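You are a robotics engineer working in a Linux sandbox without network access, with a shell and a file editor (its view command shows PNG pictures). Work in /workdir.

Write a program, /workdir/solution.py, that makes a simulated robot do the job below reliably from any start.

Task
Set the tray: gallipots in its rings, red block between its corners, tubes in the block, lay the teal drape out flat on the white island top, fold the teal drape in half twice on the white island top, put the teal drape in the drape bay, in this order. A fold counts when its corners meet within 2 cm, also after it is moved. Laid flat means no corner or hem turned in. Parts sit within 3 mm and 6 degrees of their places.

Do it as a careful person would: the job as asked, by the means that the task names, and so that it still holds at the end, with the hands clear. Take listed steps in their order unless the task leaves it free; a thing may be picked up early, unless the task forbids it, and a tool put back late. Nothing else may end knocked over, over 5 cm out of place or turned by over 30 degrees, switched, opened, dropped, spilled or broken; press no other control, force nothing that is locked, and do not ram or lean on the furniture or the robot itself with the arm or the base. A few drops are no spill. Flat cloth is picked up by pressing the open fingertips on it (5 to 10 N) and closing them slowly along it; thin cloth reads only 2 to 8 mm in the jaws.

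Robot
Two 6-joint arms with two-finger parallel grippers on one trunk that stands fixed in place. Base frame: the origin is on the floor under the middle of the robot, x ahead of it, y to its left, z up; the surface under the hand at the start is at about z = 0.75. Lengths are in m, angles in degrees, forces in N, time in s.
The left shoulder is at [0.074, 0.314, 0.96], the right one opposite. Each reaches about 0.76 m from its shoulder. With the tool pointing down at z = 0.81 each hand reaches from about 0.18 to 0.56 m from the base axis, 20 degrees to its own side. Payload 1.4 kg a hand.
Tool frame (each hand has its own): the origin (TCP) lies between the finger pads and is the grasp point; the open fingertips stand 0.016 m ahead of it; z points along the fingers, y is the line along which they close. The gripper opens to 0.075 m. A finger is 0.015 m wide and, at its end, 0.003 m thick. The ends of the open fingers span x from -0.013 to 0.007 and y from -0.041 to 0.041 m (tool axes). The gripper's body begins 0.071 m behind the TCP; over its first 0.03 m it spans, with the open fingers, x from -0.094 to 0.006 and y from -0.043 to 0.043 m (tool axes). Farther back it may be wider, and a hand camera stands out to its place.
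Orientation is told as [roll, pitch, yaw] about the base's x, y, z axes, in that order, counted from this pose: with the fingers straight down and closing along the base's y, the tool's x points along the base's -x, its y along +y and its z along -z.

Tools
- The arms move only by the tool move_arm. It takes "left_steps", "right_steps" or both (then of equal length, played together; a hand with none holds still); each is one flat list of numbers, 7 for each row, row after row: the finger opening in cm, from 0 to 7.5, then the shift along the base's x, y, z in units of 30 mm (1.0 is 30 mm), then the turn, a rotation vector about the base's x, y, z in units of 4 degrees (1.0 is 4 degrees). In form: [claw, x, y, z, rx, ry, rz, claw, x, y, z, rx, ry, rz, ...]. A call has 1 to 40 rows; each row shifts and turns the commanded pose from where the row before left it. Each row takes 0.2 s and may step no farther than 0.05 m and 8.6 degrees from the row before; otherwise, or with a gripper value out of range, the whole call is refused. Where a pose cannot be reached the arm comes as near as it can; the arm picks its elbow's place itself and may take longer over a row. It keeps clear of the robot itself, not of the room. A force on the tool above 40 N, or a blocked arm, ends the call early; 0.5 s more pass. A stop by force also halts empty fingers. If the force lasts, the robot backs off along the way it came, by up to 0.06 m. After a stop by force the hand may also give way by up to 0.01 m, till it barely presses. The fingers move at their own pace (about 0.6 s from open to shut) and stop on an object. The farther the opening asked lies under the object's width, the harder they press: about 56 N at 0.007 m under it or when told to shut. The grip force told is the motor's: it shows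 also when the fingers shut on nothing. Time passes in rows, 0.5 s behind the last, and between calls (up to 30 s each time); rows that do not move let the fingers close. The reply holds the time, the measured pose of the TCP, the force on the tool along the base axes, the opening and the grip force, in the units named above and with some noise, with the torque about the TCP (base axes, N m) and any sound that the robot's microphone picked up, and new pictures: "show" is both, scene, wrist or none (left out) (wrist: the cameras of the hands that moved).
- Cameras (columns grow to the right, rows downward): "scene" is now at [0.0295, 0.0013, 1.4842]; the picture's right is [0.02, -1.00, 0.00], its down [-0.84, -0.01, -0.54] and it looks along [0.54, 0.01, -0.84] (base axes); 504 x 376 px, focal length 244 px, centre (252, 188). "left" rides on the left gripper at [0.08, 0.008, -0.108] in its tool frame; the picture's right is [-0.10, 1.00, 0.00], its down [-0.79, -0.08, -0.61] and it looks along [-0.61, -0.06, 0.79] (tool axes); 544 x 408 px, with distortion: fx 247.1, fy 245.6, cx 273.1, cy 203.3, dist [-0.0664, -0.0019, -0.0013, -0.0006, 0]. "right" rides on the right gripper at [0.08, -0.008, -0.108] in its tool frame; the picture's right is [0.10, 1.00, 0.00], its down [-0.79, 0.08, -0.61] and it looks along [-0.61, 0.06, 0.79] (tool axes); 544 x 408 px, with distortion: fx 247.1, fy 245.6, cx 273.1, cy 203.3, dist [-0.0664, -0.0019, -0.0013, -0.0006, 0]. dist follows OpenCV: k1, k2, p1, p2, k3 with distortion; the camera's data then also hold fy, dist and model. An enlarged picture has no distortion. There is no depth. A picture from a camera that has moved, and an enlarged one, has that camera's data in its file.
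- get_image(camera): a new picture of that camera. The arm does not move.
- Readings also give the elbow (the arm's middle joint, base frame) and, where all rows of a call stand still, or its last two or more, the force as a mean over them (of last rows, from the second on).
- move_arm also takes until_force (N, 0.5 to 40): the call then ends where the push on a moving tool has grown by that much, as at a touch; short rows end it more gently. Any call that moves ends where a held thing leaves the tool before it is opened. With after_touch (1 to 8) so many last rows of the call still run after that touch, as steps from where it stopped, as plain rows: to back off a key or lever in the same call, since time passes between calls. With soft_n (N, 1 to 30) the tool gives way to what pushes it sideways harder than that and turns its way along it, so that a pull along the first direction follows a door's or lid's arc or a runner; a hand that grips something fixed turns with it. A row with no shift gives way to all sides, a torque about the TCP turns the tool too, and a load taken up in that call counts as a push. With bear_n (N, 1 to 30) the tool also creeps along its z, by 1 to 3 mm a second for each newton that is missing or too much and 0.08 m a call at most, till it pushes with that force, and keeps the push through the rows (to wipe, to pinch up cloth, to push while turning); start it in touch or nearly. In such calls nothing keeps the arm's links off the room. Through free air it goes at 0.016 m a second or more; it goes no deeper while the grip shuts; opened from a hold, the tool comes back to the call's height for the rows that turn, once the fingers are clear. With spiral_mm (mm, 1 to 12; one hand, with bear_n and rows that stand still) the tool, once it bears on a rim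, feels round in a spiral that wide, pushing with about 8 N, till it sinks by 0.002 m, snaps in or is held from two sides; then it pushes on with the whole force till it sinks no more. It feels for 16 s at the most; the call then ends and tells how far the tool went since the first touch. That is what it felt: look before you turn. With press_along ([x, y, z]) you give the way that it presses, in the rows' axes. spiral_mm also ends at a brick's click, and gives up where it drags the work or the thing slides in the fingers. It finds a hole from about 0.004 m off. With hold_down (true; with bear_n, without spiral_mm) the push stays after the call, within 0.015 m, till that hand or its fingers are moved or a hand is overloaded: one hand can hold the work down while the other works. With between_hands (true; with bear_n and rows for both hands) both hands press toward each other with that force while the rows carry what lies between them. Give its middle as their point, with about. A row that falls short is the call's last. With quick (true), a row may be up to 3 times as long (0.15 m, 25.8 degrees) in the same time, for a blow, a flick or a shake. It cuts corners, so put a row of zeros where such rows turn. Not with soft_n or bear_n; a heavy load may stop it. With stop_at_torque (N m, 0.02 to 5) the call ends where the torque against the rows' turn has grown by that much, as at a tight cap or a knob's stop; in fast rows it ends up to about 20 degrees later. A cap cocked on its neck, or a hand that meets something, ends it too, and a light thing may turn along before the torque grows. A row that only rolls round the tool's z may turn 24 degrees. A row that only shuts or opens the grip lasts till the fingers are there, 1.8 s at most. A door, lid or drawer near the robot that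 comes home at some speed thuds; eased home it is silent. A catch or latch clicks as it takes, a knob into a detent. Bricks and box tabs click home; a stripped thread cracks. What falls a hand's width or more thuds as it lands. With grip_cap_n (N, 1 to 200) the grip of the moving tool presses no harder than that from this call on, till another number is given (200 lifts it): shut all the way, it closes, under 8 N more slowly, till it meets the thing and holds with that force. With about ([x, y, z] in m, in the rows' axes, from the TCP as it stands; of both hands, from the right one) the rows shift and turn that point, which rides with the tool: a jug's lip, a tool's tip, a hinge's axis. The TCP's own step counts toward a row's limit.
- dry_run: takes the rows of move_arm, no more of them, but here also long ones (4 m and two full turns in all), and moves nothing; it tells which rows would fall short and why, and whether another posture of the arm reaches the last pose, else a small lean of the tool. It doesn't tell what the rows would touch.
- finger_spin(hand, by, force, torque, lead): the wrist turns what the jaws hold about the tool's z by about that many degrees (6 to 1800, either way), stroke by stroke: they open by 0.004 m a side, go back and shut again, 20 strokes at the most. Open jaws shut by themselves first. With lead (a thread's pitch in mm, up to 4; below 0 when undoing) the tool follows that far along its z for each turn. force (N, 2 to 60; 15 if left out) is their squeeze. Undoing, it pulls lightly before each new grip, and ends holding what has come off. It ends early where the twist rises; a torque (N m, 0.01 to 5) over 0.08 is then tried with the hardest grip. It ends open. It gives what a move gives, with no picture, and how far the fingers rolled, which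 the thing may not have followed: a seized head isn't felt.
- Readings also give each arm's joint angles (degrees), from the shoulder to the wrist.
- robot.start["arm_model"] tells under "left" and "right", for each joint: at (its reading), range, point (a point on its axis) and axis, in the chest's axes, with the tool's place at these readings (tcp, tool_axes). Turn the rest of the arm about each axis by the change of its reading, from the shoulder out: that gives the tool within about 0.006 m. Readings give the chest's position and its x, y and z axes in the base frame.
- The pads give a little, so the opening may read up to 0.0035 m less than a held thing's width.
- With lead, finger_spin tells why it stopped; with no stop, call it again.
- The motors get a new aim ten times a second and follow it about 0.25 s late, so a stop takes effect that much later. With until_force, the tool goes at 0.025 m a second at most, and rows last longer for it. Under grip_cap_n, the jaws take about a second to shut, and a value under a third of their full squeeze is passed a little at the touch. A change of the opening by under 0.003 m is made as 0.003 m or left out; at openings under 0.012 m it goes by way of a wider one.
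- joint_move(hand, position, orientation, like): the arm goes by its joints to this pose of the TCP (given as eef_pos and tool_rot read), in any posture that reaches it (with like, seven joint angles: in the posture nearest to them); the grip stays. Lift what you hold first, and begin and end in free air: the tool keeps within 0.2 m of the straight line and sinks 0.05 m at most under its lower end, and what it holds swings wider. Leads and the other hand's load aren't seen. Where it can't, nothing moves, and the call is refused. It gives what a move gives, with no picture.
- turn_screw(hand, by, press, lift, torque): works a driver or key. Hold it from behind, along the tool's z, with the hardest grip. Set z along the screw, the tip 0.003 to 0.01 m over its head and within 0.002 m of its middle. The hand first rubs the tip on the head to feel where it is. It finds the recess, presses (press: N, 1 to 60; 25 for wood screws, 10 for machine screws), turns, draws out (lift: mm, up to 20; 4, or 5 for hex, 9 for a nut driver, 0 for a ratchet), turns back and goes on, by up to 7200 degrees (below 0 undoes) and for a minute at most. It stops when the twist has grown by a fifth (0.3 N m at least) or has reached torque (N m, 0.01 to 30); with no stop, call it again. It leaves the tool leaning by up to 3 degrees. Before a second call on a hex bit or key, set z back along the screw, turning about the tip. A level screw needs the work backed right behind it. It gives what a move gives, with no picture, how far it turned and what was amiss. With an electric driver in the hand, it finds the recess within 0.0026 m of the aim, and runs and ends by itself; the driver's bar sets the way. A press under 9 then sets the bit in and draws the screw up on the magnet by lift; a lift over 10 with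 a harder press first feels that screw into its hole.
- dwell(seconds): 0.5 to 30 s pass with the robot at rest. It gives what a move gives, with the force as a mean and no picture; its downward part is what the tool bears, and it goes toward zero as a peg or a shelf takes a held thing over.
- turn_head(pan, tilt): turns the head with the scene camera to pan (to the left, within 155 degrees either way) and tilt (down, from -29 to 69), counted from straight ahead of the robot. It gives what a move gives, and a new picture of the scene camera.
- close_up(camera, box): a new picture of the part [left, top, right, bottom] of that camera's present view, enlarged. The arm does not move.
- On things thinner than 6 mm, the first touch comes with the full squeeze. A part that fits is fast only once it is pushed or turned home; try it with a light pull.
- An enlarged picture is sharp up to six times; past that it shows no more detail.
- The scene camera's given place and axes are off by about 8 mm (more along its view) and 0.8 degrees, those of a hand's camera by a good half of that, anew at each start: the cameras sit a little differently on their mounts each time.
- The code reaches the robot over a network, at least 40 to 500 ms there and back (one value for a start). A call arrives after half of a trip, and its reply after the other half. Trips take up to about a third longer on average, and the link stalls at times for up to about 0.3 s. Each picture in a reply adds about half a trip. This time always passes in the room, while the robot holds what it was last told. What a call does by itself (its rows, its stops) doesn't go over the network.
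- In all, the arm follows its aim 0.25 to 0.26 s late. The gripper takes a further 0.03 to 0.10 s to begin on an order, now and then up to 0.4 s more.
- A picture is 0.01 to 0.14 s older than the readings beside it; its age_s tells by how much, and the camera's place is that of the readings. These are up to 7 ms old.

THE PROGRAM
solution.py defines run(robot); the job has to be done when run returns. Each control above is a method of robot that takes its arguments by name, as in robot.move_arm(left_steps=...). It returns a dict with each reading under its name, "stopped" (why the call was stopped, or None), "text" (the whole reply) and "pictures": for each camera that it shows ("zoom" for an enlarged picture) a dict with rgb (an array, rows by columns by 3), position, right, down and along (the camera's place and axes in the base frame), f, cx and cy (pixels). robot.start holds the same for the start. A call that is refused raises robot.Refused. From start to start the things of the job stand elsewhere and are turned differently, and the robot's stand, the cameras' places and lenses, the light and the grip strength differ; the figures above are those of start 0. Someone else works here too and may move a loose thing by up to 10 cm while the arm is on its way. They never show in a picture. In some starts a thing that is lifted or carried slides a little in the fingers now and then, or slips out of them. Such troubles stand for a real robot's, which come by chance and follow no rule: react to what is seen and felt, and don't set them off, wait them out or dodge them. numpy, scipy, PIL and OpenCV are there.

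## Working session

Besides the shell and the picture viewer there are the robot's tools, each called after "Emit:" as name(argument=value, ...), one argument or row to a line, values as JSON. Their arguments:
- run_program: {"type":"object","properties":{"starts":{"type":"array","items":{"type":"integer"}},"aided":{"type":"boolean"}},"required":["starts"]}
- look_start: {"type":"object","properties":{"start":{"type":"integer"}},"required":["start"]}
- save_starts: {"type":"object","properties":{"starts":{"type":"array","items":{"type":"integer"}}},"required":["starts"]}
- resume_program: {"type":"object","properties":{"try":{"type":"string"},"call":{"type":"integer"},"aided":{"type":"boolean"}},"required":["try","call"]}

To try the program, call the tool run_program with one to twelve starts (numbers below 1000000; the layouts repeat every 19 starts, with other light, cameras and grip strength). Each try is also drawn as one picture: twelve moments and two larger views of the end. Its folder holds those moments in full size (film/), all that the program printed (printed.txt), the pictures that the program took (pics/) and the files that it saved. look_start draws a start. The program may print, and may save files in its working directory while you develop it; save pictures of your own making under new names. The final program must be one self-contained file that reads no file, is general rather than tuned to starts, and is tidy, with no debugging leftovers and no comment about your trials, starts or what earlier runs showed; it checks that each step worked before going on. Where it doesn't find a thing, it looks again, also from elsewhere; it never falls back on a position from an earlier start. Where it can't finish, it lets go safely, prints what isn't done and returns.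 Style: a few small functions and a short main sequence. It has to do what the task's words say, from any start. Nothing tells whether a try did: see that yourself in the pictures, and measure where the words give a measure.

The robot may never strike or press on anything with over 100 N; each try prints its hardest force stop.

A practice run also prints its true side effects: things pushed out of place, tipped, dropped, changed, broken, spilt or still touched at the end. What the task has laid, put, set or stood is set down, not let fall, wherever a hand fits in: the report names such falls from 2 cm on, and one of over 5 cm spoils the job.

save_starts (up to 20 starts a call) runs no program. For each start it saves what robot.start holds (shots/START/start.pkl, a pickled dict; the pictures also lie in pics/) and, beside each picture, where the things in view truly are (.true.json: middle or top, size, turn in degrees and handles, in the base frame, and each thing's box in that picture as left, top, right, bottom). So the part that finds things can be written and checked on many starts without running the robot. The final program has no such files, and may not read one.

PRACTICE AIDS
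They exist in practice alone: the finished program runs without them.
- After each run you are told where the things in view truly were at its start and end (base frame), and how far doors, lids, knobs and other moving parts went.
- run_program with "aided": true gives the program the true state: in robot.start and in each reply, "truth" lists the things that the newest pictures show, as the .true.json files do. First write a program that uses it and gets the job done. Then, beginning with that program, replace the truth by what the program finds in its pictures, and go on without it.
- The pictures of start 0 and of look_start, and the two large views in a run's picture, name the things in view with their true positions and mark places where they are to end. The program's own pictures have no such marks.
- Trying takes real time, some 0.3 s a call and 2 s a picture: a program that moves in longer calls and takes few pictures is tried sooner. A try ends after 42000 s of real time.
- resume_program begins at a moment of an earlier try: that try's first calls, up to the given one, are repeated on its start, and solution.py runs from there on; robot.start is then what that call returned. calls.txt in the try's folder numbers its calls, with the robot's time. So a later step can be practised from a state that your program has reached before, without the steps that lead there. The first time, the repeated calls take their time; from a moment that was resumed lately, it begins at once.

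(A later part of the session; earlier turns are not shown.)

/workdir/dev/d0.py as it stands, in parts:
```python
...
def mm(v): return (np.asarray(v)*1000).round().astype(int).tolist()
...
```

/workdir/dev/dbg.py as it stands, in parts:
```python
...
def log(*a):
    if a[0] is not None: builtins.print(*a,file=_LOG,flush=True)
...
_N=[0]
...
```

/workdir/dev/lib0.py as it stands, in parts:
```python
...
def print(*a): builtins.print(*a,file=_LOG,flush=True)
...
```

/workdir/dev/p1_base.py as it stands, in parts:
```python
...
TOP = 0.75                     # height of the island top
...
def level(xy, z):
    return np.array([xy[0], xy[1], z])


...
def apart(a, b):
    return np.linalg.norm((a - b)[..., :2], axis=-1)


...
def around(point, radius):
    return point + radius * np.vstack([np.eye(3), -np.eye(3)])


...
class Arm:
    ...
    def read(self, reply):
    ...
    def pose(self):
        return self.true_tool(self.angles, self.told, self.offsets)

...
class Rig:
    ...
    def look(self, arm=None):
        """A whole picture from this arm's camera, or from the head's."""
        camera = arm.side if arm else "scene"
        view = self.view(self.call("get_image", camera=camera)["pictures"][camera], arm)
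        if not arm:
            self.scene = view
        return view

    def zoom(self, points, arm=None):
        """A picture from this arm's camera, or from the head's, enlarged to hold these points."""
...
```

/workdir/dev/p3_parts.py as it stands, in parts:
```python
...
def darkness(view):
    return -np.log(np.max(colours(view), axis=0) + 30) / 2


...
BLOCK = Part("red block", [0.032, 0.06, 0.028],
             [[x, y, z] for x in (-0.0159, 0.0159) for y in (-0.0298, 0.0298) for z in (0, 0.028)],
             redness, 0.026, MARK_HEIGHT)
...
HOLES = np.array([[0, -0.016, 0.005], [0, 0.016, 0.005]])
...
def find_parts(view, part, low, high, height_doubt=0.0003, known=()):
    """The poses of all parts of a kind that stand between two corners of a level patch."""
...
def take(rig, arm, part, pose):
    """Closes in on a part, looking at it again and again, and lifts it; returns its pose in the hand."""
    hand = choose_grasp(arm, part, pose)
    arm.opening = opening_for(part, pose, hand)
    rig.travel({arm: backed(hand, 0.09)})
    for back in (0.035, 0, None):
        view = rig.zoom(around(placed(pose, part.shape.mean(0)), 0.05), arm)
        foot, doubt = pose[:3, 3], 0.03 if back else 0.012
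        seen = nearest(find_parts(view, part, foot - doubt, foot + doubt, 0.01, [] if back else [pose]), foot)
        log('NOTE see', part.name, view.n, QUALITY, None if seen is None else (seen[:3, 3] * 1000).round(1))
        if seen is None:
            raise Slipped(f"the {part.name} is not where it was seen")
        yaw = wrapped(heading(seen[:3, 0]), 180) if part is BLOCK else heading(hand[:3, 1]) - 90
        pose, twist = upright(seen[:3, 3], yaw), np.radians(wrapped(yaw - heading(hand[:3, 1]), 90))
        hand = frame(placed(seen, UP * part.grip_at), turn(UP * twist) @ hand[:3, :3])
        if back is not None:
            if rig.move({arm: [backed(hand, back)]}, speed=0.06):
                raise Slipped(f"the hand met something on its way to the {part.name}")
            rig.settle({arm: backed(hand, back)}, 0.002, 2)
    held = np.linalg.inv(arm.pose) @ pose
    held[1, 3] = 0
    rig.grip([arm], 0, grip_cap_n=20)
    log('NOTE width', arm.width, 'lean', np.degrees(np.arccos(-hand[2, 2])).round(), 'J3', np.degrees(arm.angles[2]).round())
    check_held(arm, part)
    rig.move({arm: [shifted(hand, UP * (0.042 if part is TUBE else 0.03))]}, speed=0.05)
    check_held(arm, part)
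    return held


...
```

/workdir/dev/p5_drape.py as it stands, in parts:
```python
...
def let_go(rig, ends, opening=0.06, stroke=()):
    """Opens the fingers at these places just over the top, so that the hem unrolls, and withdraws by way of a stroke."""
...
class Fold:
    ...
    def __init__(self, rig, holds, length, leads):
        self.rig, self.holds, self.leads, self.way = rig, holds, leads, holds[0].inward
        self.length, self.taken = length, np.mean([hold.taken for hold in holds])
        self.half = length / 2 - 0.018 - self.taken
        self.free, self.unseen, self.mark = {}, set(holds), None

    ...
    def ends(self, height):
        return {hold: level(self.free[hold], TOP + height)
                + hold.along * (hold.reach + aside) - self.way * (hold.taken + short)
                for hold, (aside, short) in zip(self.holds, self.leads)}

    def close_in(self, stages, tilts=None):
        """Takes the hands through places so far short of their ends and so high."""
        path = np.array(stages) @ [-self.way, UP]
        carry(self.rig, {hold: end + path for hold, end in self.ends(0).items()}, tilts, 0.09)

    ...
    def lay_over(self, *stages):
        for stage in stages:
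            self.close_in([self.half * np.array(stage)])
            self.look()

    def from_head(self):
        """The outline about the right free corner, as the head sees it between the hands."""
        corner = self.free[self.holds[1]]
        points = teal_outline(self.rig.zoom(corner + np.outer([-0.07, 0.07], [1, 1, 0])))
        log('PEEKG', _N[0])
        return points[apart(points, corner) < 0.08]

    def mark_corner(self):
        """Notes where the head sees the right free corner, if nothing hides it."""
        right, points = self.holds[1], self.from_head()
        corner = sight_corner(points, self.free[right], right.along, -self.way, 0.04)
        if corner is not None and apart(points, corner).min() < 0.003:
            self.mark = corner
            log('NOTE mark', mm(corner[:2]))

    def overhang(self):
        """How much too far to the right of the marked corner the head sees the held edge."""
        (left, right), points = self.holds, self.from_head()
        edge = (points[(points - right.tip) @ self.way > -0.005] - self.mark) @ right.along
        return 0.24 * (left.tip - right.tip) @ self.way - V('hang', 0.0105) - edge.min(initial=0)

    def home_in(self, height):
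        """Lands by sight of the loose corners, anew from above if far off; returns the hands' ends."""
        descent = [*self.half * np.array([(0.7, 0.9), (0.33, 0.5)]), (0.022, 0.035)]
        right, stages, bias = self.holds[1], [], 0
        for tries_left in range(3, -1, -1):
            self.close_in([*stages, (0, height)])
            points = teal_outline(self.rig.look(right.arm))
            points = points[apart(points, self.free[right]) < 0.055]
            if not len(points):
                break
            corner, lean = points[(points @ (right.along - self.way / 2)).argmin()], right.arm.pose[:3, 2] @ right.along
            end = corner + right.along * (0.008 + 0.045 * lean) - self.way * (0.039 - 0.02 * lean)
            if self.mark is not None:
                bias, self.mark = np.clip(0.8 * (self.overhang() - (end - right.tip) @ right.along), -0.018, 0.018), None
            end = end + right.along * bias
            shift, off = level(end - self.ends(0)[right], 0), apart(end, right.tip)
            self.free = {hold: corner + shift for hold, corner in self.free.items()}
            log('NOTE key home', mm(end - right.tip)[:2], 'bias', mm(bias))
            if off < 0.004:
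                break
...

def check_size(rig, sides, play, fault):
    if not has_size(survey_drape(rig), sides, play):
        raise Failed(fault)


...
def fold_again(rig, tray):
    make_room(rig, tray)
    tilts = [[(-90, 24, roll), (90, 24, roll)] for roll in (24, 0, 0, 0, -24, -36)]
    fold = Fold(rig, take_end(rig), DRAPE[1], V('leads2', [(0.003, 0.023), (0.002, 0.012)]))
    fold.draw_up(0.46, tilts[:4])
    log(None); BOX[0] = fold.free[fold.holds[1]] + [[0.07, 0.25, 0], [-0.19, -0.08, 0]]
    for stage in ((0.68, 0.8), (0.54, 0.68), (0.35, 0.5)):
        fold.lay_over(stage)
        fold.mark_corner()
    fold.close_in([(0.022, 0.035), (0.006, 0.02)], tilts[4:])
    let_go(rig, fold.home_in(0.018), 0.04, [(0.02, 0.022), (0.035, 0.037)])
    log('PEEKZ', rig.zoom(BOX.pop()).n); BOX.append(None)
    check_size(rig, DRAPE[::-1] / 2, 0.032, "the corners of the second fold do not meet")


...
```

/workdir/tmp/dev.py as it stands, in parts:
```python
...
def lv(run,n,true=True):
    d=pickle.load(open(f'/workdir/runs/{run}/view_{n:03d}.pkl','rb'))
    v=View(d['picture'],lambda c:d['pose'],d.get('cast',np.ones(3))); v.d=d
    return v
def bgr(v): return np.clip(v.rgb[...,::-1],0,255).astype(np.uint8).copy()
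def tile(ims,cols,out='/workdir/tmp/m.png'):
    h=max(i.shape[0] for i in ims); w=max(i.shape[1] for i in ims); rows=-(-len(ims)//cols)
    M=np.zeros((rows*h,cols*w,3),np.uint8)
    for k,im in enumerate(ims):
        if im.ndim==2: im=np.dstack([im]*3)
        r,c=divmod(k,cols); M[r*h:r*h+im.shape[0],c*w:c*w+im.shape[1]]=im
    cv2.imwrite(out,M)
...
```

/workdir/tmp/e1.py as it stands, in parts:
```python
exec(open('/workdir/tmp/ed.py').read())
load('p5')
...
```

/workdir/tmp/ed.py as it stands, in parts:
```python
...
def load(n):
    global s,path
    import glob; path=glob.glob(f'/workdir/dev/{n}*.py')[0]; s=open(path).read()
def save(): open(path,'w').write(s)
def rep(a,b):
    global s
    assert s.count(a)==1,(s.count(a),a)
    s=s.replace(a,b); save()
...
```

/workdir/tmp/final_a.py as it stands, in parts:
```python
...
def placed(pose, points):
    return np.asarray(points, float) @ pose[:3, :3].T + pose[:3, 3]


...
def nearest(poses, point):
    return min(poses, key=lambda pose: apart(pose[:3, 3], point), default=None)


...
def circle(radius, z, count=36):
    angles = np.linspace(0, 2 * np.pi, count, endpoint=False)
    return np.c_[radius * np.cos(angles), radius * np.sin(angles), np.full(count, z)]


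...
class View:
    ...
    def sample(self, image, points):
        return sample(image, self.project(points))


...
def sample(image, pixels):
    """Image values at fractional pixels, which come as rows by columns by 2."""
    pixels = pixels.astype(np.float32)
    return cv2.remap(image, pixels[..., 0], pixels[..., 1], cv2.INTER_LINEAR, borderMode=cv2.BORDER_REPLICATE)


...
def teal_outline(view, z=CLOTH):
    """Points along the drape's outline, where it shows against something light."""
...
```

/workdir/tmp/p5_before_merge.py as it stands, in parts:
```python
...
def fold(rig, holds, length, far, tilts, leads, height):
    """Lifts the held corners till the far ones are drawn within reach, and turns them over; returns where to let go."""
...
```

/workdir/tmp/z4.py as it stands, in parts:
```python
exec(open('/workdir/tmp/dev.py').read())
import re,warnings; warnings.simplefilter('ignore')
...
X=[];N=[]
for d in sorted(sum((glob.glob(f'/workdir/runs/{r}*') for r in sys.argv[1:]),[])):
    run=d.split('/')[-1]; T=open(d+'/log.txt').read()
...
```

```bash
cd /workdir && cp dev/p5_drape.py tmp/p5_w34.py && cat tmp/ed.py && grep -n "def note_release" -A16 dev/d0.py && grep -n "def note_free" -A8 dev/d0.py && grep -n "def zoom" -A22 dev/p1_base.py && cat dev/e45.py dev/e47.py dev/e44.py
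```

```text
import re
def load(n):
    global s,path
    import glob; path=glob.glob(f'/workdir/dev/{n}*.py')[0]; s=open(path).read()
def save(): open(path,'w').write(s)
def rep(a,b):
    global s
    assert s.count(a)==1,(s.count(a),a)
    s=s.replace(a,b); save()
def cut(name,new=''):
    global s
    m=re.search(rf'^def {name}\(.*?(?=^[^\s]|\Z)',s[:],re.S|re.M); s=s[:m.start()]+(new.strip('\n')+'\n\n\n' if new else '')+s[m.end():]; save()
26:def note_release(rig,ends):
27-    if TRUTH: corners(rig)
28-    f=FREE[0]; FREE[0]=None
29-    if BOX[0] is not None: log('PEEKM', rig.zoom(BOX[0]).n); log('PEEKR', rig.look(rig.right).n)
30-    log('NOTE release',[(mm(h.tip-(f[h] if f else 0)),'took',mm([h.taken,h.reach]),'z',h.arm.pose[:3,2].round(2).tolist(),'y',h.arm.pose[:3,1].round(2).tolist()) for h in ends])
31-def peek(rig,arm):
32-    if TRUTH: log('PEEKW',rig.zoom(placed(arm.pose,[[0,0.06,0.05],[0,-0.06,0.05],[0,0,-0.03]]),arm).n)
33-def hang(rig):
34-    if TRUTH:
35-        c=corners(rig); m=c[:2].mean(0); log('NOTE key hang',mm(c[:2,2]-TOP),'C',mm(c[2]-level(c[1],TOP)),'D',mm(c[3]-level(c[0],TOP))); log('PEEKH',_N[0])
36-def stage(rig,tray,name):
37-    name='turned' if name=='turn_strip' else name
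38-    ps=dict(lay_flat=((0,1),(3,2)),fold_once=TWO,turned=TWO,fold_again=FOUR,fold_strip=FOUR,stow=FOUR).get(name)
39-    if ps:
40-        if name=='stow': survey_drape(rig)
41-        if name!='lay_flat': log('PEEK',_N[0])
42-        pairs(None,name,ps)
22:def note_free(hold,corner,free):
23-    if not TRUTH: return
24-    c=np.array(TRUTH['teal drape'][0]['own_corners']); true=c[np.linalg.norm(c-free[hold],axis=1).argmin()]
25-    log('NOTE free',hold.arm.side,None if corner is None else (mm((corner-free[hold])[:2]),mm((corner-true)[:2])))
26-def note_release(rig,ends):
27-    if TRUTH: corners(rig)
28-    f=FREE[0]; FREE[0]=None
29-    if BOX[0] is not None: log('PEEKM', rig.zoom(BOX[0]).n); log('PEEKR', rig.look(rig.right).n)
30-    log('NOTE release',[(mm(h.tip-(f[h] if f else 0)),'took',mm([h.taken,h.reach]),'z',h.arm.pose[:3,2].round(2).tolist(),'y',h.arm.pose[:3,1].round(2).tolist()) for h in ends])
389:    def zoom(self, points, arm=None):
390-        """A picture from this arm's camera, or from the head's, enlarged to hold these points."""
391-        whole = self.scene
392-        if arm:
393-            whole, hand = self.eyes[arm]
394-            points = placed(hand @ np.linalg.inv(arm.pose), points)
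395-        pixels, size = whole.project(points), whole.size
396-        half = size / 2 * np.clip((np.ptp(pixels, axis=0) / size).max(), 1 / 6, 1)
397-        middle = np.clip((pixels.min(0) + pixels.max(0)) / 2, half, size - half)
398-        box = [int(round(edge)) for edge in (*(middle - half), *(middle + half))]
399-        return self.view(self.call("close_up", camera=arm.side if arm else "scene", box=box)["pictures"]["zoom"], arm)
400-
401-    def play(self, aims, openings=None, **options):
402-        """Sends the arms through joint aims; returns why they were stopped, or None."""
403-        if self.clearance(aims) < 0.008:
404-            raise Failed("the arms would get in each other's way")
405-        rows, longest = {arm: [] for arm in aims}, (0.14, 24) if options.get("quick") else (0.047, 8)
406-        for index in range(len(next(iter(aims.values())))):
407-            ends = {arm: (arm.aim, aims[arm][index]) for arm in aims}
408-            parts = max(steps_needed(arm.forward(a)[0], arm.forward(b)[0], *longest) for arm, (a, b) in ends.items())
409-            for arm, (a, b) in ends.items():
410-                opening = openings[arm][index] if openings else arm.opening
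411-                rows[arm] += [arm.row(a + (b - a) * (part + 1) / parts, opening) for part in range(parts)]
JOB[0]=('x',set_tubes); P['play']=0.04
@guarded
def run(robot):
    log('NOTE key V',len(P)); main(robot)
P['play']=0.04
@guarded
def run(robot):
    rig,tray,name=resumed(robot); chain(rig,tray,*[fold_once,turn_strip,fold_again,stow][['lay_flat','fold_once','turned','fold_again'].index(name):3])
@guarded
def run(robot):
    log('NOTE key V',len(P)); main(robot)
```

```bash
cd /workdir && grep -n "^def around" -A4 dev/p1_base.py; python3 - <<'EOF'
exec(open('/workdir/tmp/ed.py').read())
load('p5')
a=s.index("    def from_head(self):"); b=s.index("def check_size(")
s=s[:a]+'''    def from_head(self):
        """The outline, as the head sees it, of the cloth in the right hand and of the free corner beyond it."""
        tip, free = self.holds[1].tip, self.free[self.holds[1]]
        view = self.rig.zoom(np.vstack([around(tip, 0.04), around(free, 0.05)]))
        log('PEEKG', _N[0])
        held, loose = teal_outline(view, tip[2]), teal_outline(view)
        ahead = (held - tip) @ self.way
        return held[(np.abs(ahead - 0.006) < 0.018) & (apart(held, tip) < 0.05)], loose[ahead > 0.03]

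    def free_corner(self, points):
        """The point of an outline that makes the right free corner; or None."""
        points = points[apart(points, self.free[self.holds[1]]) < 0.055]
        return min(points, key=lambda point: point @ (self.holds[1].along - self.way / 2), default=None)

    def line_up(self, overhang):
        """Shifts the hands' ends aside so that an edge that overhangs the fingers by so much lands on the free one."""
        right, (_, points) = self.holds[1], self.from_head()
        corner = self.free_corner(points)
        if corner is not None and apart(points, corner - self.way * 0.008).min() < 0.005:
            self.bias += right.along * ((corner - self.ends(0)[right]) @ right.along + overhang)
            log('NOTE mark', mm(corner[:2]), 'overhang', mm(overhang), 'bias', mm(self.bias[:2]))

    def shortfall(self):
        """How far the right hand, close above the free corner, still has to go ahead."""
        right = self.holds[1]
        corner, lean = self.free_corner(teal_outline(self.rig.look(right.arm))), right.arm.pose[:3, 2] @ right.along
        return 0 if corner is None else (corner - right.tip) @ self.way - 0.039 + 0.02 * lean

    def home_in(self, tilts):
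        """Lands the held corners by sight, anew from above if the cloth slides away; returns the hands' ends."""
        right = self.holds[1]
        for play in (0.007, 0.007, 0.008, 0.01, np.inf):
            self.lay_over((0.68, 0.8))
            overhang = max((right.tip - self.from_head()[0]) @ right.along, default=right.reach)
            for stage in ((0.54, 0.68), (0.35, 0.5)):
                self.lay_over(stage)
                self.line_up(overhang)
            self.close_in([(0.022, 0.035), (0.006, 0.02)], tilts[1:])
            self.close_in([(0, 0.018)])
            short = self.shortfall()
            log('NOTE key home', mm(short), 'bias', mm(self.bias[:2]), 'off', mm(right.tip - self.ends(0.018)[right]))
            if abs(short) < play:
                self.bias += self.way * (short + (right.tip - self.ends(0)[right]) @ self.way)
                return self.ends(0.018)
            self.close_in([(0.022, 0.035), (0.05, 0.075)], tilts[1::-1])
            self.bias += self.way * np.clip(0.7 * short, -0.012, 0.012)


'''+s[b:]
save()
rep('''    for stage in ((0.68, 0.8), (0.54, 0.68), (0.35, 0.5)):
        fold.lay_over(stage)
        fold.mark_corner()
    fold.close_in([(0.022, 0.035), (0.006, 0.02)], tilts[4:])
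    let_go(rig, fold.home_in(0.018), 0.04,''','''    let_go(rig, fold.home_in(tilts[3:]), 0.04,''')
rep("self.free, self.unseen, self.mark = {}, set(holds), None","self.free, self.unseen, self.bias = {}, set(holds), np.zeros(3)")
rep("return {hold: level(self.free[hold], TOP + height)\n","return {hold: level(self.free[hold] + self.bias, TOP + height)\n")
EOF
grep -n "^def outline" -A22 dev/p1_base.py; grep -n "def on_level" -A10 dev/p1_base.py; grep -n "^def around" -A4 dev/*.py | head; grep -n "^def apart" -A4 dev/p1_base.py
```

```text
79:def around(point, radius):
80-    return point + radius * np.vstack([np.eye(3), -np.eye(3)])
81-
82-
83-def circle(radius, z, count=36):
144:    def on_level(self, pixels, z):
145-        return meet_level(self.origin, self.rays(pixels), z)
146-
147-    def shows(self, pixels, margin=3):
148-        return np.all((pixels > margin) & (pixels < self.size - 1 - margin), axis=-1)
149-
150-    def sample(self, image, points):
151-        return sample(image, self.project(points))
152-
153-
154-def meet_level(origin, rays, z):
dev/p1_base.py:79:def around(point, radius):
dev/p1_base.py-80-    return point + radius * np.vstack([np.eye(3), -np.eye(3)])
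dev/p1_base.py-81-
dev/p1_base.py-82-
dev/p1_base.py-83-def circle(radius, z, count=36):
71:def apart(a, b):
72-    return np.linalg.norm((a - b)[..., :2], axis=-1)
73-
74-
75-def nearest(poses, point):
```

```bash
cd /workdir && python3 - <<'EOF'
import glob,re,collections
C=collections.defaultdict(list)
for f in sorted(glob.glob('runs/1[3-5]*/log.txt')):
    T=open(f).read()
    for m in re.finditer(r'NOTE see (\w+)[^\n]*\n(?:(?!NOTE see)[^\n]*\n)*?NOTE width (\S+) lean (\S+)',T):
        rest=T[m.end():]; e=re.search(r'NOTE (sits|key SLIPPED)|FAILED|Traceback',rest); seg=rest[:e.start()] if e else rest
        C[m[1],float(m[3])//5*5].append(seg.count('NOTE sink'))
for k in sorted(C): print(k,len(C[k]),collections.Counter(C[k]).most_common())
EOF
grep -n -E "NOTE (see|width|key|sits|survey)|left the tool" runs/157_start193/log.txt | sed -n 12,60p | cut -c1-170
```

```text
('gallipot', 0.0) 99 [(2, 95), (3, 2), (4, 1), (0, 1)]
('gallipot', 5.0) 2 [(2, 2)]
('gallipot', 10.0) 3 [(2, 3)]
('gallipot', 20.0) 1 [(2, 1)]
('gallipot', 50.0) 4 [(2, 2), (3, 1), (8, 1)]
('red', 0.0) 29 [(2, 20), (0, 4), (5, 2), (3, 1), (6, 1), (7, 1)]
('red', 5.0) 24 [(2, 23), (0, 1)]
('red', 10.0) 7 [(2, 6), (0, 1)]
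('red', 15.0) 4 [(2, 3), (0, 1)]
('red', 20.0) 1 [(0, 1)]
('red', 25.0) 1 [(3, 1)]
('tube', 5.0) 9 [(2, 7), (3, 2)]
('tube', 10.0) 4 [(2, 4)]
('tube', 15.0) 23 [(2, 22), (3, 1)]
('tube', 20.0) 17 [(2, 17)]
('tube', 25.0) 28 [(2, 28)]
('tube', 30.0) 16 [(2, 15), (8, 1)]
('tube', 35.0) 7 [(2, 7)]
('tube', 40.0) 3 [(2, 3)]
105:NOTE survey [2, 1, 2]
108:NOTE see gallipot 70 [44] [375.8 456.6 749.9]
112:NOTE see gallipot 73 [56] [373.8 456.8 750. ]
115:NOTE see gallipot 75 [59] [369.6 456.5 752.5]
117:NOTE width 0.0409 lean 0.0 J3 98.0
160:NOTE sits [ 0.4 -0.8  0.  -0.2 -1.8 -0.4]
166:NOTE survey [2, 1, 2]
169:NOTE see red block 102 [76] [521.3 428.4 748. ]
174:NOTE see red block 106 [77] [522.9 428.5 749.9]
175:NOTE key obstacle l -0.009 107
177:NOTE key obstacle l -0.01 108
180:NOTE see red block 109 [77] [521.7 427.6 748.2]
181:NOTE key obstacle l -0.01 110
183:NOTE width 0.0599 lean 5.0 J3 53.0
185:#112 move_arm t=140.0 | l n=16 at [0.4828 0.3748 0.8298] err [156.  227.6   2.3][-34.2  26.  -42.7  16.9  -4.1 -41.8] F[ 2.8  0.4 -0.2] w=0.0507 g=0.2  stopped in row
186:NOTE key SLIPPED the red block is not in the fingers
192:NOTE survey [2, 1, 2]
195:NOTE see red block 119 [47] [581.  424.3 749.4]
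198:NOTE see red block 121 [52] [581.1 424.9 752.1]
199:NOTE key obstacle l -0.009 122
201:NOTE key obstacle l -0.005 123
204:NOTE see red block 124 [41] [579.3 423.8 754.5]
205:NOTE key obstacle l -0.005 125
207:NOTE width 0.0599 lean 25.0 J3 67.0
272:NOTE sits [ 0.3  1.1 -0.3  2.3 -0.3  1.8]
278:NOTE survey [2, 0, 2]
282:NOTE see tube 161 [54] [614.8 456.3 760.2]
285:NOTE see tube 163 [56] [617.1 456.8 759.3]
290:NOTE see tube 167 [62] [618.8 456.2 757.7]
292:NOTE width 0.0171 lean 30.0 J3 50.0
```

```bash
cd /workdir && sed -n 1,135p dev/p1_base.py
```

```text
"""Sets the transfer tray, then spreads the teal drape, folds it twice and lays it in its bay."""
import cv2
import numpy as np
from scipy.optimize import least_squares
from scipy.spatial.transform import Rotation

TOP = 0.75                     # height of the island top
FLOOR = TOP + 0.004            # height of the tray's floor
UP = np.array([0.0, 0.0, 1.0])
FINGERS_DOWN = np.diag([-1.0, 1.0, -1.0])
OPEN = 0.075


class Failed(Exception):
    """A step did not work, and trying again has not helped."""


class Slipped(Failed):
    """A thing has left its place or the fingers; the step can begin again."""


# ---------------------------------------------------------------- geometry

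def turn(vector):
    return cv2.Rodrigues(np.asarray(vector, float))[0]


def turn_between(a, b):
    return Rotation.from_matrix(b[:3, :3] @ a[:3, :3].T).as_rotvec()


def frame(origin, axes=np.eye(3)):
    pose = np.eye(4)
    pose[:3, :3], pose[:3, 3] = axes, origin
    return pose


def shifted(pose, shift, spin=(0, 0, 0)):
    """The pose moved, and turned about its own origin, in base axes."""
    return frame(pose[:3, 3] + shift, turn(spin) @ pose[:3, :3])


def gap(a, b):
    return np.r_[b[:3, 3] - a[:3, 3], turn_between(a, b)]


def placed(pose, points):
    return np.asarray(points, float) @ pose[:3, :3].T + pose[:3, 3]


def level(xy, z):
    return np.array([xy[0], xy[1], z])


def unit(vector):
    return vector / np.linalg.norm(vector, axis=-1, keepdims=True)


def heading(vector):
    return np.degrees(np.arctan2(vector[1], vector[0]))


def toward(yaw):
    return np.array([np.cos(np.radians(yaw)), np.sin(np.radians(yaw)), 0.0])


def wrapped(angle, period=360):
    return (angle + period / 2) % period - period / 2


def apart(a, b):
    return np.linalg.norm((a - b)[..., :2], axis=-1)


def nearest(poses, point):
    return min(poses, key=lambda pose: apart(pose[:3, 3], point), default=None)


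def around(point, radius):
    return point + radius * np.vstack([np.eye(3), -np.eye(3)])


def circle(radius, z, count=36):
    angles = np.linspace(0, 2 * np.pi, count, endpoint=False)
    return np.c_[radius * np.cos(angles), radius * np.sin(angles), np.full(count, z)]


def flat_points(points):
    return np.asarray(points, np.float32)[:, :2].copy()


def upright(point, yaw):
    return frame(point, turn(UP * np.radians(yaw)))


def hand_pose(point, yaw, lean=0.0):
    """Tool pose with a level closing line, the fingers leaning towards yaw."""
    return frame(point, turn(UP * np.radians(yaw)) @ turn([0, -np.radians(lean), 0]) @ FINGERS_DOWN)


# ---------------------------------------------------------------- pictures

class View:
    """A picture with its camera: `told` is the camera's pose as read, `pose` the corrected one."""

    def __init__(self, picture, correct, cast):
        axes = np.stack([picture["right"], picture["down"], picture["along"]], axis=1)
        self.told = frame(picture["position"], Rotation.from_matrix(axes).as_matrix())
        self.correct = correct
        self.refresh()
        self.lens = np.array([[picture["f"], 0, picture["cx"] - 0.5],
                              [0, picture.get("fy", picture["f"]), picture["cy"] - 0.5], [0, 0, 1]])
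        self.dist = np.array(picture.get("dist", np.zeros(5)), float)
        self.rgb = (picture["rgb"] / cast).astype(np.float32)
        self.size = np.array(self.rgb.shape[1::-1])

    def refresh(self):
        self.pose = self.correct(self.told)

    @property
    def origin(self):
        return self.pose[:3, 3]

    def project(self, points):
        local = placed(np.linalg.inv(self.pose), points)
        flat = local[..., :2] / np.maximum(local[..., 2:], 1e-3)
        x, y = np.moveaxis(np.clip(flat, -1.6, 1.6), -1, 0)
        k1, k2, p1, p2, k3 = self.dist
        r2 = x * x + y * y
        k = 1 + r2 * (k1 + r2 * (k2 + r2 * k3))
        bent = [x * k + 2 * p1 * x * y + p2 * (r2 + 2 * x * x), y * k + 2 * p2 * x * y + p1 * (r2 + 2 * y * y)]
        return np.stack(bent, axis=-1) * self.lens.diagonal()[:2] + self.lens[:2, 2]

    def local_rays(self, pixels):
        pixels = np.asarray(pixels, float).reshape(-1, 1, 2)
```

```bash
cd /workdir && for f in runs/09[5-9]*/log.txt runs/1*/log.txt; do grep -q "NOTE see gallipot" $f || continue; echo "$(dirname $f | sed 's/runs.//; s/start//') $(grep -E "NOTE key SLIPPED" $f | sed 's/NOTE key SLIPPED the //; s/ is not in the fingers/-out/; s/ is not where it was seen/-moved/' | tr '\n' ';') $(grep -h "Stopped because" $(dirname $f)/printed.txt | cut -c16-70)"; done | awk 'NF>1{print} {n++} END{print n}'
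```

```text
095_20   the drape's corner could not be taken between the fing
095_21 gallipot-moved;gallipot-moved;gallipot-moved;gallipot-moved;gallipot-moved;  a gallipot would not sit in its place. Not done: set t
095_23 gallipot-out;  the gallipot does not go into its place. Not done: set
095_26 gallipot-moved;  the gallipot does not go into its place. Not done: set
095_30 gallipot-out;gallipot-out;  a place is out of the left arm's reach. Not done: set 
095_36 gallipot-moved;gallipot-moved;gallipot-moved;gallipot-moved;gallipot-moved;gallipot-moved;  a gallipot would not sit in its place. Not done: set t
096_23   the corners of the second fold do not meet. Not done: 
096_28   a place is out of the left arm's reach. Not done: fold
096_30   the drape is out of the right arm's reach. Not done: f
096_33   the drape's corner could not be taken between the fing
096_35   the drape's corner could not be taken between the fing
100_43   the drape would not lie flat. Not done: lay the drape 
100_47 red block-out;red block-moved;  the drape does not lie within its bay. Not done: put t
100_50   a place is out of the left arm's reach. Not done: set 
100_51   the drape does not lie within its bay. Not done: put t
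100_53   no tube was found standing free. Not done: set the tra
100_54   the drape does not lie within its bay. Not done: put t
105_76 gallipot-moved; 
105_79   the corners of the second fold do not meet. Not done: 
105_82   the drape's hem was not where it had been seen. Not do
105_84 gallipot-out; 
105_85   the drape does not lie within its bay. Not done: put t
105_86 gallipot-moved;  the drape is out of the left arm's reach. Not done: fo
132_126 red block-out; 
132_127 gallipot-moved; 
132_128   a place is out of the left arm's reach. Not done: set 
132_129 gallipot-moved; 
132_130 gallipot-moved;  the drape would not lie flat. Not done: lay the drape 
132_132 gallipot-moved; 
154_189 red block was held at too great a slant for its place; 
154_191 red block-out; 
156_181   the corners of the second fold do not meet. Not done: 
156_182 red block-out; 
156_183 gallipot-moved; 
156_185 gallipot-moved; 
156_187   the corners of the second fold do not meet. Not done: 
157_181 gallipot-moved;  the gallipot does not go into its place. Not done: set
157_186 gallipot-out; 
157_193 gallipot-moved;red block-out;  the tube does not go into its place. Not done: set the
157_194 red block-out; 
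100
```

```bash
cd /workdir && cat > tmp/z5.py <<'EOF'
exec(open('/workdir/tmp/dev.py').read())
import re,warnings; warnings.simplefilter('ignore')
def log(*a): pass
def quality(x): pass
def V(n,d): return d
ims=[]
for d in sorted(sum((glob.glob(f'/workdir/runs/{r}*') for r in sys.argv[1:]),[])):
    run=d.split('/')[-1]; T=open(d+'/log.txt').read(); out=[]
    for k,p in re.findall(r'NOTE see red block (\d+) \S+ \[(.*)\]',T):
        try: v=lv(run,int(k))
        except Exception: continue
        foot=np.array(p.split(),float)/1000
        pose=nearest(find_parts(v,BLOCK,foot-.03,foot+.03,.01),foot)
        if pose is None: out.append(None); continue
        dk=darkness(v); c=[]
        for h in HOLES:
            ring=lambda r:v.sample(dk,placed(pose,[circle(r,.023)+h]))
            c.append(np.percentile(ring(.006)-ring(.012),75))
        out.append((k,int(min(c)*100),int(max(c)*100)))
        if len(out)%3==2: im=cv2.resize(bgr(v),(200,150),interpolation=cv2.INTER_AREA); cv2.putText(im,f'{run} {out[-1][1:]}'.replace('start',''),(3,12),0,0.4,(255,0,0)); ims.append(im)
    print(run,out)
tile(ims,8)
EOF
python3 tmp/z5.py 156 157 154
```

```text
154_start181 [('86', 9, 14), ('88', 25, 42), ('90', 20, 22)]
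154_start183 [('89', 13, 17), ('91', 21, 49), ('93', 17, 21)]
154_start185 [('88', 8, 12), ('92', 22, 45), ('94', 18, 22), ('163', 34, 41), ('165', 18, 50), ('167', 24, 58)]
154_start187 [('92', 13, 24), ('96', 21, 49), ('98', 19, 25), ('221', 33, 44), ('224', 17, 52), ('226', 22, 62)]
154_start189 [('91', 12, 14), ('93', 7, 17), ('96', 1, 3), ('107', 22, 25), ('110', 36, 39), ('112', 33, 55)]
154_start191 [('88', 12, 22), ('90', 24, 44), ('93', 14, 20), ('102', 12, 22), ('104', 23, 46), ('106', 14, 21)]
156_start181 [('94', 21, 26), ('98', 40, 46), ('100', 41, 52)]
156_start182 [('102', 15, 18), ('104', 39, 44), ('106', 9, 26), ('115', 15, 18), ('119', 39, 43), ('121', 11, 25)]
156_start183 [('99', 20, 20), ('101', 35, 38), ('103', 13, 38)]
156_start184 [('86', 17, 21), ('88', 34, 41), ('90', 40, 54)]
156_start185 [('89', 22, 24), ('91', 39, 44), ('93', 45, 47)]
156_start186 [('91', 27, 29), ('93', 46, 47), ('97', 41, 53)]
156_start187 [('92', 28, 31), ('94', 43, 48), ('96', 38, 58)]
156_start188 [('91', 25, 31), ('94', 44, 55), ('96', 48, 65)]
156_start191 [('96', 13, 16), ('98', 30, 33), ('101', 28, 44)]
156_start193 [('95', 24, 29), ('98', 34, 41), ('100', 33, 43)]
156_start194 [('93', 37, 38), ('96', 58, 58), ('100', 61, 70)]
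156_start195 [('94', 19, 25), ('98', 38, 45), ('101', 35, 56)]
157_start157 [('87', 13, 14), ('90', 29, 38), ('92', 29, 49)]
157_start164 [('88', 17, 18), ('91', 38, 38), ('93', 16, 38)]
157_start168 [('90', 4, 7), ('92', 15, 20), ('94', 12, 27)]
157_start173 [('93', 27, 28), ('97', 47, 47), ('99', 53, 60)]
157_start181 []
157_start182 [('91', 17, 20), ('93', 37, 42), ('95', 8, 24)]
157_start186 [('100', 29, 29), ('103', 45, 47), ('105', 35, 51)]
157_start187 [('94', 31, 32), ('97', 44, 49), ('100', 38, 53)]
157_start188 [('90', 25, 31), ('92', 41, 52), ('94', 49, 65)]
157_start191 [('87', 12, 15), ('90', 30, 33), ('93', 25, 43)]
157_start193 [('102', 24, 29), ('106', 34, 40), ('109', 30, 43), ('119', 0, 1), ('121', 0, 1), ('124', 0, 1)]
157_start194 [('86', 37, 37), ('90', 59, 60), ('93', 65, 72), ('103', 27, 40), ('106', 55, 64), ('108', 63, 72)]
```

View /workdir/tmp/m.png

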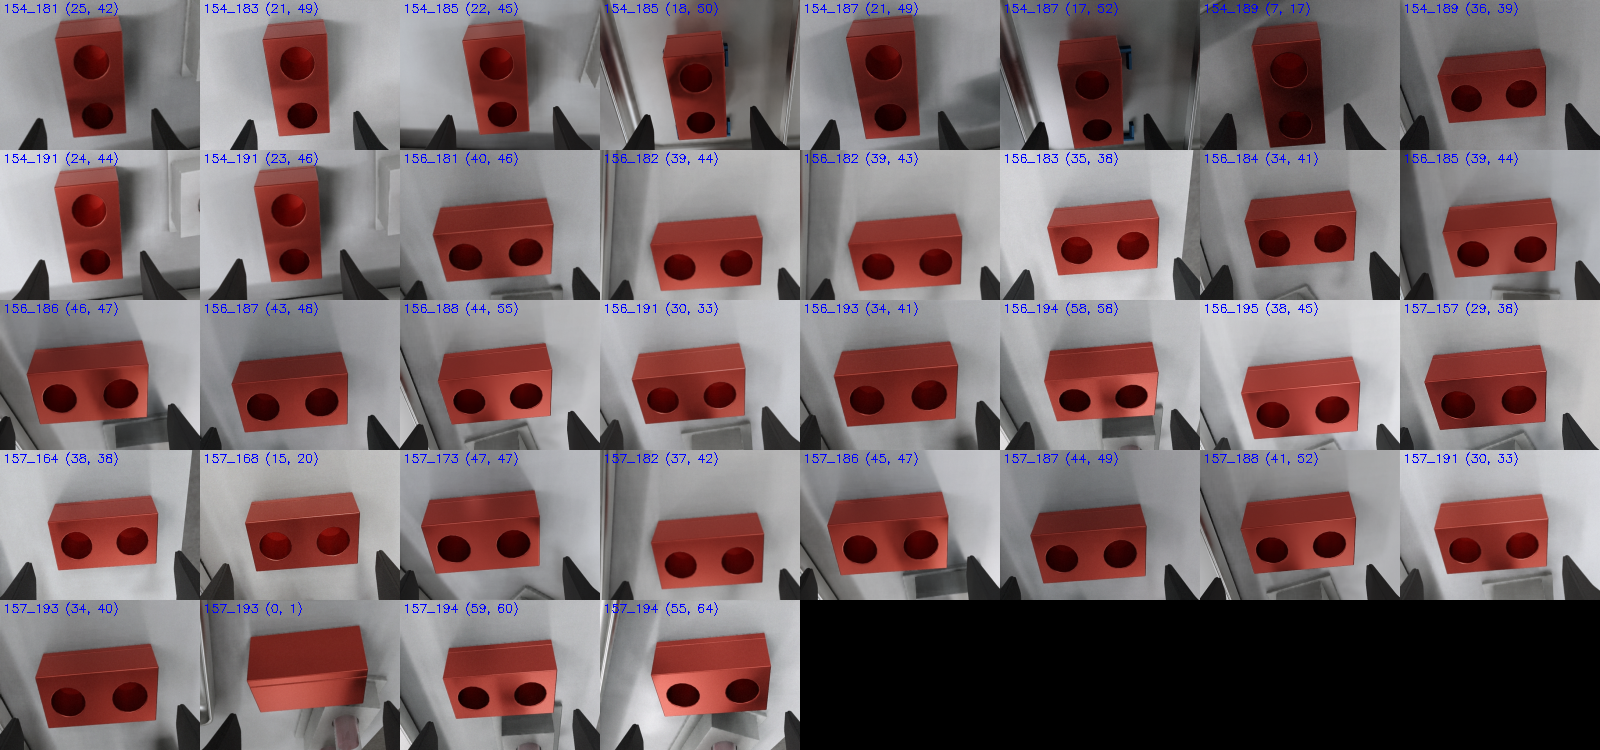

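```bash
cd /workdir && sed -n 195,388p dev/p1_base.py; sed -n 412,484p dev/p1_base.py
```

```text
        self.side = side
        self.zero = np.radians(model["at"])[JOINTS]
        self.limits = np.radians(model["range"])[JOINTS] + np.radians([4, -4])
        self.limits[2, 0] = ELBOW_BENT
        self.points = np.array(model["point"])[JOINTS] + chest
        self.axes = unit(np.array(model["axis"])[JOINTS])
        self.tool = frame(model["tcp"] + chest, Rotation.from_matrix(np.transpose(model["tool_axes"])).as_matrix())
        self.offsets, self.mount = np.zeros(6), np.zeros(6)
        self.lead = np.array([-FRICTION, FRICTION])   # aim minus angle, turning down and up
        self.way = np.zeros(6)
        self.obstacles = NO_BALLS
        self.read(start)
        self.aim, self.goal, self.opening = self.angles, self.angles, OPEN

    def read(self, reply):
        axes = Rotation.from_euler("xyz", reply[self.side + "_tool_rot"], degrees=True).as_matrix()
        told = frame(reply[self.side + "_eef_pos"], axes @ FINGERS_DOWN)
        self.angles = np.radians(reply[self.side + "_joint angles"])[JOINTS]
        pose, jacobian = self.forward(self.angles)
        weight = np.array([1, 1, 1, 0.1, 0.1, 0.1])
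        self.angles = self.angles + damped_solve(jacobian * weight[:, None], gap(pose, told) * weight, 0.05)
        self.told = told
        self.width = reply[self.side + "_width"]
        self.force = np.array(reply[self.side + "_contact_force"])

    def chain(self, angles):
        """The joints' points and axes, and the tool's pose, at these joint angles."""
        chain, points, axes = np.eye(4), [], []
        for point, axis, angle in zip(self.points, self.axes, angles - self.zero):
            points.append(placed(chain, point))
            axes.append(chain[:3, :3] @ axis)
            spin = turn(axis * angle)
            chain = chain @ frame(point - spin @ point, spin)
        return np.array(points), np.array(axes), chain @ self.tool

    def forward(self, angles):
        """Tool pose and Jacobian at these joint angles."""
        points, axes, pose = self.chain(angles)
        return pose, np.vstack([np.cross(axes, pose[:3, 3] - points).T, axes.T])

    def hull(self, angles):
        """Balls, as x, y, z and radius, that cover the hand and then the arm."""
        points, _, pose = self.chain(angles)
        links = [np.c_[np.linspace(a, b, 7), np.full(7, radius)]
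                 for a, b, radius in zip(points[1:], points[2:], LINK_RADII)]
        return np.vstack([np.c_[placed(pose, HAND_BALLS[:, :3]), HAND_BALLS[:, 3]], *links])

    def solve(self, pose, angles=None):
        """Joint readings that put the tool at this true pose, and whether they reach it."""
        if angles is None:
            swing = np.radians(self.bearing(pose[:3, 3])) * self.axes[0, 2]
            angles = np.r_[swing, np.radians([25, 95, 50, 90, 0])]
        weight, miss = np.array([1, 1, 1, 0.2, 0.2, 0.2]), 0
        for _ in range(30):
            now, jacobian = self.forward(angles + self.offsets)
            error = gap(now, pose) * weight
            if np.linalg.norm(error) < 5e-5 or abs(miss - np.linalg.norm(error)) < 0.01 * miss:
                break
            miss = np.linalg.norm(error)
            step = damped_solve(jacobian * weight[:, None], error, 0.01)
            angles = np.clip(angles + step * min(1, 0.4 / np.abs(step).max()), *self.limits.T)
        return angles, np.linalg.norm(error) < 1e-3

    def strain(self, pose, other=NO_BALLS, force=0):
        """How awkward a pose is: infinite where it is out of reach or the hand has no room."""
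        angles, found = self.solve(pose)
        if not found or np.any(np.abs(angles[:, None] - self.limits) < 0.05) or self.room(angles, force) < 0:
            return np.inf
        crowding = max(0, 0.045 - ball_gap(self.hull(angles + self.offsets), other))
        return max(0, 50 - np.degrees(angles[2])) + 3000 * crowding

    def reaches(self, *poses):
        return all(self.strain(pose) < np.inf for pose in poses)

    def room(self, angles, force=0):
        """The hand's distance from the robot's stand, from the island and from what stands on it."""
        aim = angles + self.yielding(angles, -UP * force) if force else angles
        told, true = self.hull(aim)[:len(HAND_BALLS)], self.hull(angles + self.offsets)
        stand = (np.abs(told[:, :3]) - told[:, 3:] - STAND).max(1).min()
        return min(stand, (true[:, 2] - true[:, 3]).min() - TOP - 0.006, ball_gap(true, self.obstacles))

    def yielding(self, angles, push):
        """How far the joints' aims have to lie beyond their angles for the tool to push so."""
        return self.forward(angles)[1][:3].T @ push / STIFFNESS

    def bearing(self, point):
        return heading(point - self.points[0])

    def true_tool(self, angles, told, offsets):
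        return self.forward(angles + offsets)[0] @ np.linalg.inv(self.forward(angles)[0]) @ told

    @property
    def pose(self):
        return self.true_tool(self.angles, self.told, self.offsets)

    @property
    def point(self):
        return self.pose[:3, 3]

    def correct_by(self, shift):
        """Takes it that the tool truly lies shifted by so much from where it was thought to be."""
        self.offsets = self.offsets + damped_solve(self.forward(self.angles)[1], np.r_[shift, 0, 0, 0], 0.02)

    def camera_correction(self):
        """A function from the camera's told pose to its true one, for the present posture."""
        angles, told = self.angles, self.told

        def correct(camera, errors=None):
            errors = np.r_[self.offsets, self.mount] if errors is None else errors
            on_tool = shifted(np.linalg.inv(told) @ camera, errors[6:9], errors[9:])
            return self.true_tool(angles, told, errors[:6]) @ on_tool
        return correct

    def aims(self, poses, push):
        """Joint aims that follow the poses, leading friction and pushing with the given force."""
        angles, aims = self.angles, []
        for pose in poses:
            before, angles = angles, self.solve(pose, angles)[0]
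            if np.linalg.norm(self.forward(angles + self.offsets)[0][:3, 3] - pose[:3, 3]) > 0.01:
                raise Failed(f"a place is out of the {self.side} arm's reach")
            self.way = np.clip(self.way + (angles - before) / np.radians(0.06), -1, 1)
            lead = (self.lead[0] * (1 - self.way) + self.lead[1] * (1 + self.way)) / 2
            aims.append(angles + lead + self.yielding(angles, push))
        self.goal = angles
        return aims

    def learn_lead(self):
        self.aim = self.angles + np.clip(self.aim - self.angles, -0.035, 0.035)
        short = np.clip(self.goal - self.angles, -0.01, 0.01) * 0.6
        self.lead += np.outer([1, 0], short * (self.way < -0.5)) + np.outer([0, 1], short * (self.way > 0.5))
        self.lead = np.clip(self.lead, np.array([-3 * FRICTION, -FRICTION]), np.array([FRICTION, 3 * FRICTION]))

    def row(self, aim, opening):
        step = gap(self.forward(self.aim)[0], self.forward(aim)[0])
        self.aim = aim
        return [opening * 100, *(step[:3] / 0.03), *(np.degrees(step[3:]) / 4)]


def ball_gap(some, others):
    gaps = np.linalg.norm(some[:, None, :3] - others[:, :3], axis=2) - some[:, 3:] - others[:, 3]
    return gaps.min(initial=1.0)


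def damped_solve(matrix, wanted, damping):
    return matrix.T @ np.linalg.solve(matrix @ matrix.T + damping ** 2 * np.eye(len(wanted)), wanted)


def steps_needed(a, b, shift, degrees):
    step = gap(a, b)
    return max(1, int(np.ceil(max(np.linalg.norm(step[:3]) / shift, np.degrees(np.linalg.norm(step[3:])) / degrees))))


class Rig:
    """The robot: moves its arms along true poses and takes pictures with corrected cameras."""

    def __init__(self, robot):
        self.robot = robot
        self.left, self.right = self.arms = [Arm(side, robot.start) for side in ("left", "right")]
        self.head_errors = np.zeros(6)
        self.casts = {camera: colour_cast(picture["rgb"]) for camera, picture in robot.start["pictures"].items()}
        self.scene = self.view(robot.start["pictures"]["scene"])
        self.eyes = {arm: (self.view(robot.start["pictures"][arm.side], arm), arm.pose) for arm in self.arms}

    def other(self, arm):
        return self.right if arm is self.left else self.left

    def hull_beside(self, arm):
        other = self.other(arm)
        return other.hull(other.angles + other.offsets)

    def view(self, picture, arm=None):
        if arm:
            return View(picture, arm.camera_correction(), self.casts[arm.side])
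        return View(picture, self.correct_head, self.casts["scene"])

    def correct_head(self, camera, errors=None):
        errors = self.head_errors if errors is None else errors
        return camera @ frame(errors[:3], turn(errors[3:]))

    def call(self, tool, **arguments):
        reply = getattr(self.robot, tool)(**arguments)
        for arm in self.arms:
            if arm.side + "_eef_pos" in reply:
                arm.read(reply)
        return reply

    def look(self, arm=None):
        """A whole picture from this arm's camera, or from the head's."""
        camera = arm.side if arm else "scene"
        view = self.view(self.call("get_image", camera=camera)["pictures"][camera], arm)
        if not arm:
            self.scene = view
        return view

                arm.opening = opening
        for first in range(0, len(next(iter(rows.values()))), 40):
            steps = {arm.side + "_steps": np.ravel(rows[arm][first:first + 40]).tolist() for arm in aims}
            reply = self.call("move_arm", **steps, **options)
            halted = [arm for arm in aims if reply["stopped"] or f"{arm.side} hand out of reach" in reply["text"]]
            for arm in halted:
                arm.aim, arm.way = arm.angles, np.zeros(6)
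            if halted:
                return reply["stopped"] or "out of reach"
        return None

    def clearance(self, aims):
        """How near the arms come to each other on their way through these joint aims."""
        count = len(next(iter(aims.values())))
        hulls = [[arm.hull(angles + arm.offsets) for angles in aims.get(arm, [arm.angles] * count)] for arm in self.arms]
        return min(map(ball_gap, *hulls))

    def move(self, paths, speed=0.18, push=(0, 0, 0), learn=True, **options):
        """Takes each arm in straight lines through its poses, all in step."""
        last, poses = {arm: arm.pose for arm in paths}, {arm: [] for arm in paths}
        for index in range(len(next(iter(paths.values())))):
            count = max(steps_needed(last[arm], paths[arm][index], speed * 0.2, 7.5) for arm in paths)
            for arm in paths:
                step = gap(last[arm], paths[arm][index])
                poses[arm] += [shifted(last[arm], step[:3] * part, step[3:] * part)
                               for part in np.arange(1, count + 1) / count]
                last[arm] = paths[arm][index]
        stopped = self.play({arm: arm.aims(poses[arm], np.array(push)) for arm in paths}, **options)
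        if learn and not stopped and not np.any(push):
            for arm in paths:
                arm.learn_lead()
        return stopped

    def travel(self, goals, **options):
        """Swings each arm through the free air to its pose, round its own base and evenly in height."""
        if not all(arm.solve(pose)[1] for arm, pose in goals.items()):
            raise Failed("a place is out of reach")
        ends = {arm: (arm.angles, arm.solve(pose)[0]) for arm, pose in goals.items()}
        count = max(max(steps_needed(arm.pose, goals[arm], 0.033, 5.5), int(np.abs(b - a).max() / 0.11))
                    for arm, (a, b) in ends.items())
        paths = {arm: [arm.forward(angles + arm.offsets)[0] for angles in np.linspace(a, b, count + 1)[1:]]
                 for arm, (a, b) in ends.items()}
        for arm, path in paths.items():
            for pose, z in zip(path, np.linspace(arm.point[2], path[-1][2, 3], count + 1)[1:]):
                pose[2, 3] = z
        return self.move(paths, speed=0.23, **options)

    def settle(self, poses, within=0.001, tries=4):
        """Repeats a move until friction leaves the tools no farther off than that."""
        for _ in range(tries):
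            off = {arm: [pose] for arm, pose in poses.items() if np.linalg.norm(pose[:3, 3] - arm.point) > within}
            if not off or self.move(off):
                break

    def press(self, arm, pose, force):
        """Presses on a surface that is expected at this pose; returns how much lower it was felt."""
        self.move({arm: [shifted(pose, UP * 0.012)]}, speed=0.1)
        stages = [(0.009, 0), (0.006, 0), (0.003, 0), (0, 0), (0, 1 / 3), (0, 2 / 3), (0, 1)]
        self.play({arm: [arm.aims([shifted(pose, UP * z)], -UP * force * part)[0] for z, part in stages]})
        lower = pose[2, 3] - arm.point[2] - force * SAG
        arm.correct_by(UP * lower)
        return lower

    def feel_top(self, arm, pose, force):
        """Presses till the surface is felt where it is expected."""
        for _ in range(3):
            if abs(self.press(arm, pose, force)) < 0.004:
                return

    def grip(self, arms, opening, steps=1, **options):
        openings = {arm: np.linspace(arm.opening, opening, steps + 1)[1:] for arm in arms}
        return self.play({arm: [arm.aim] * steps for arm in arms}, openings, **options)
```

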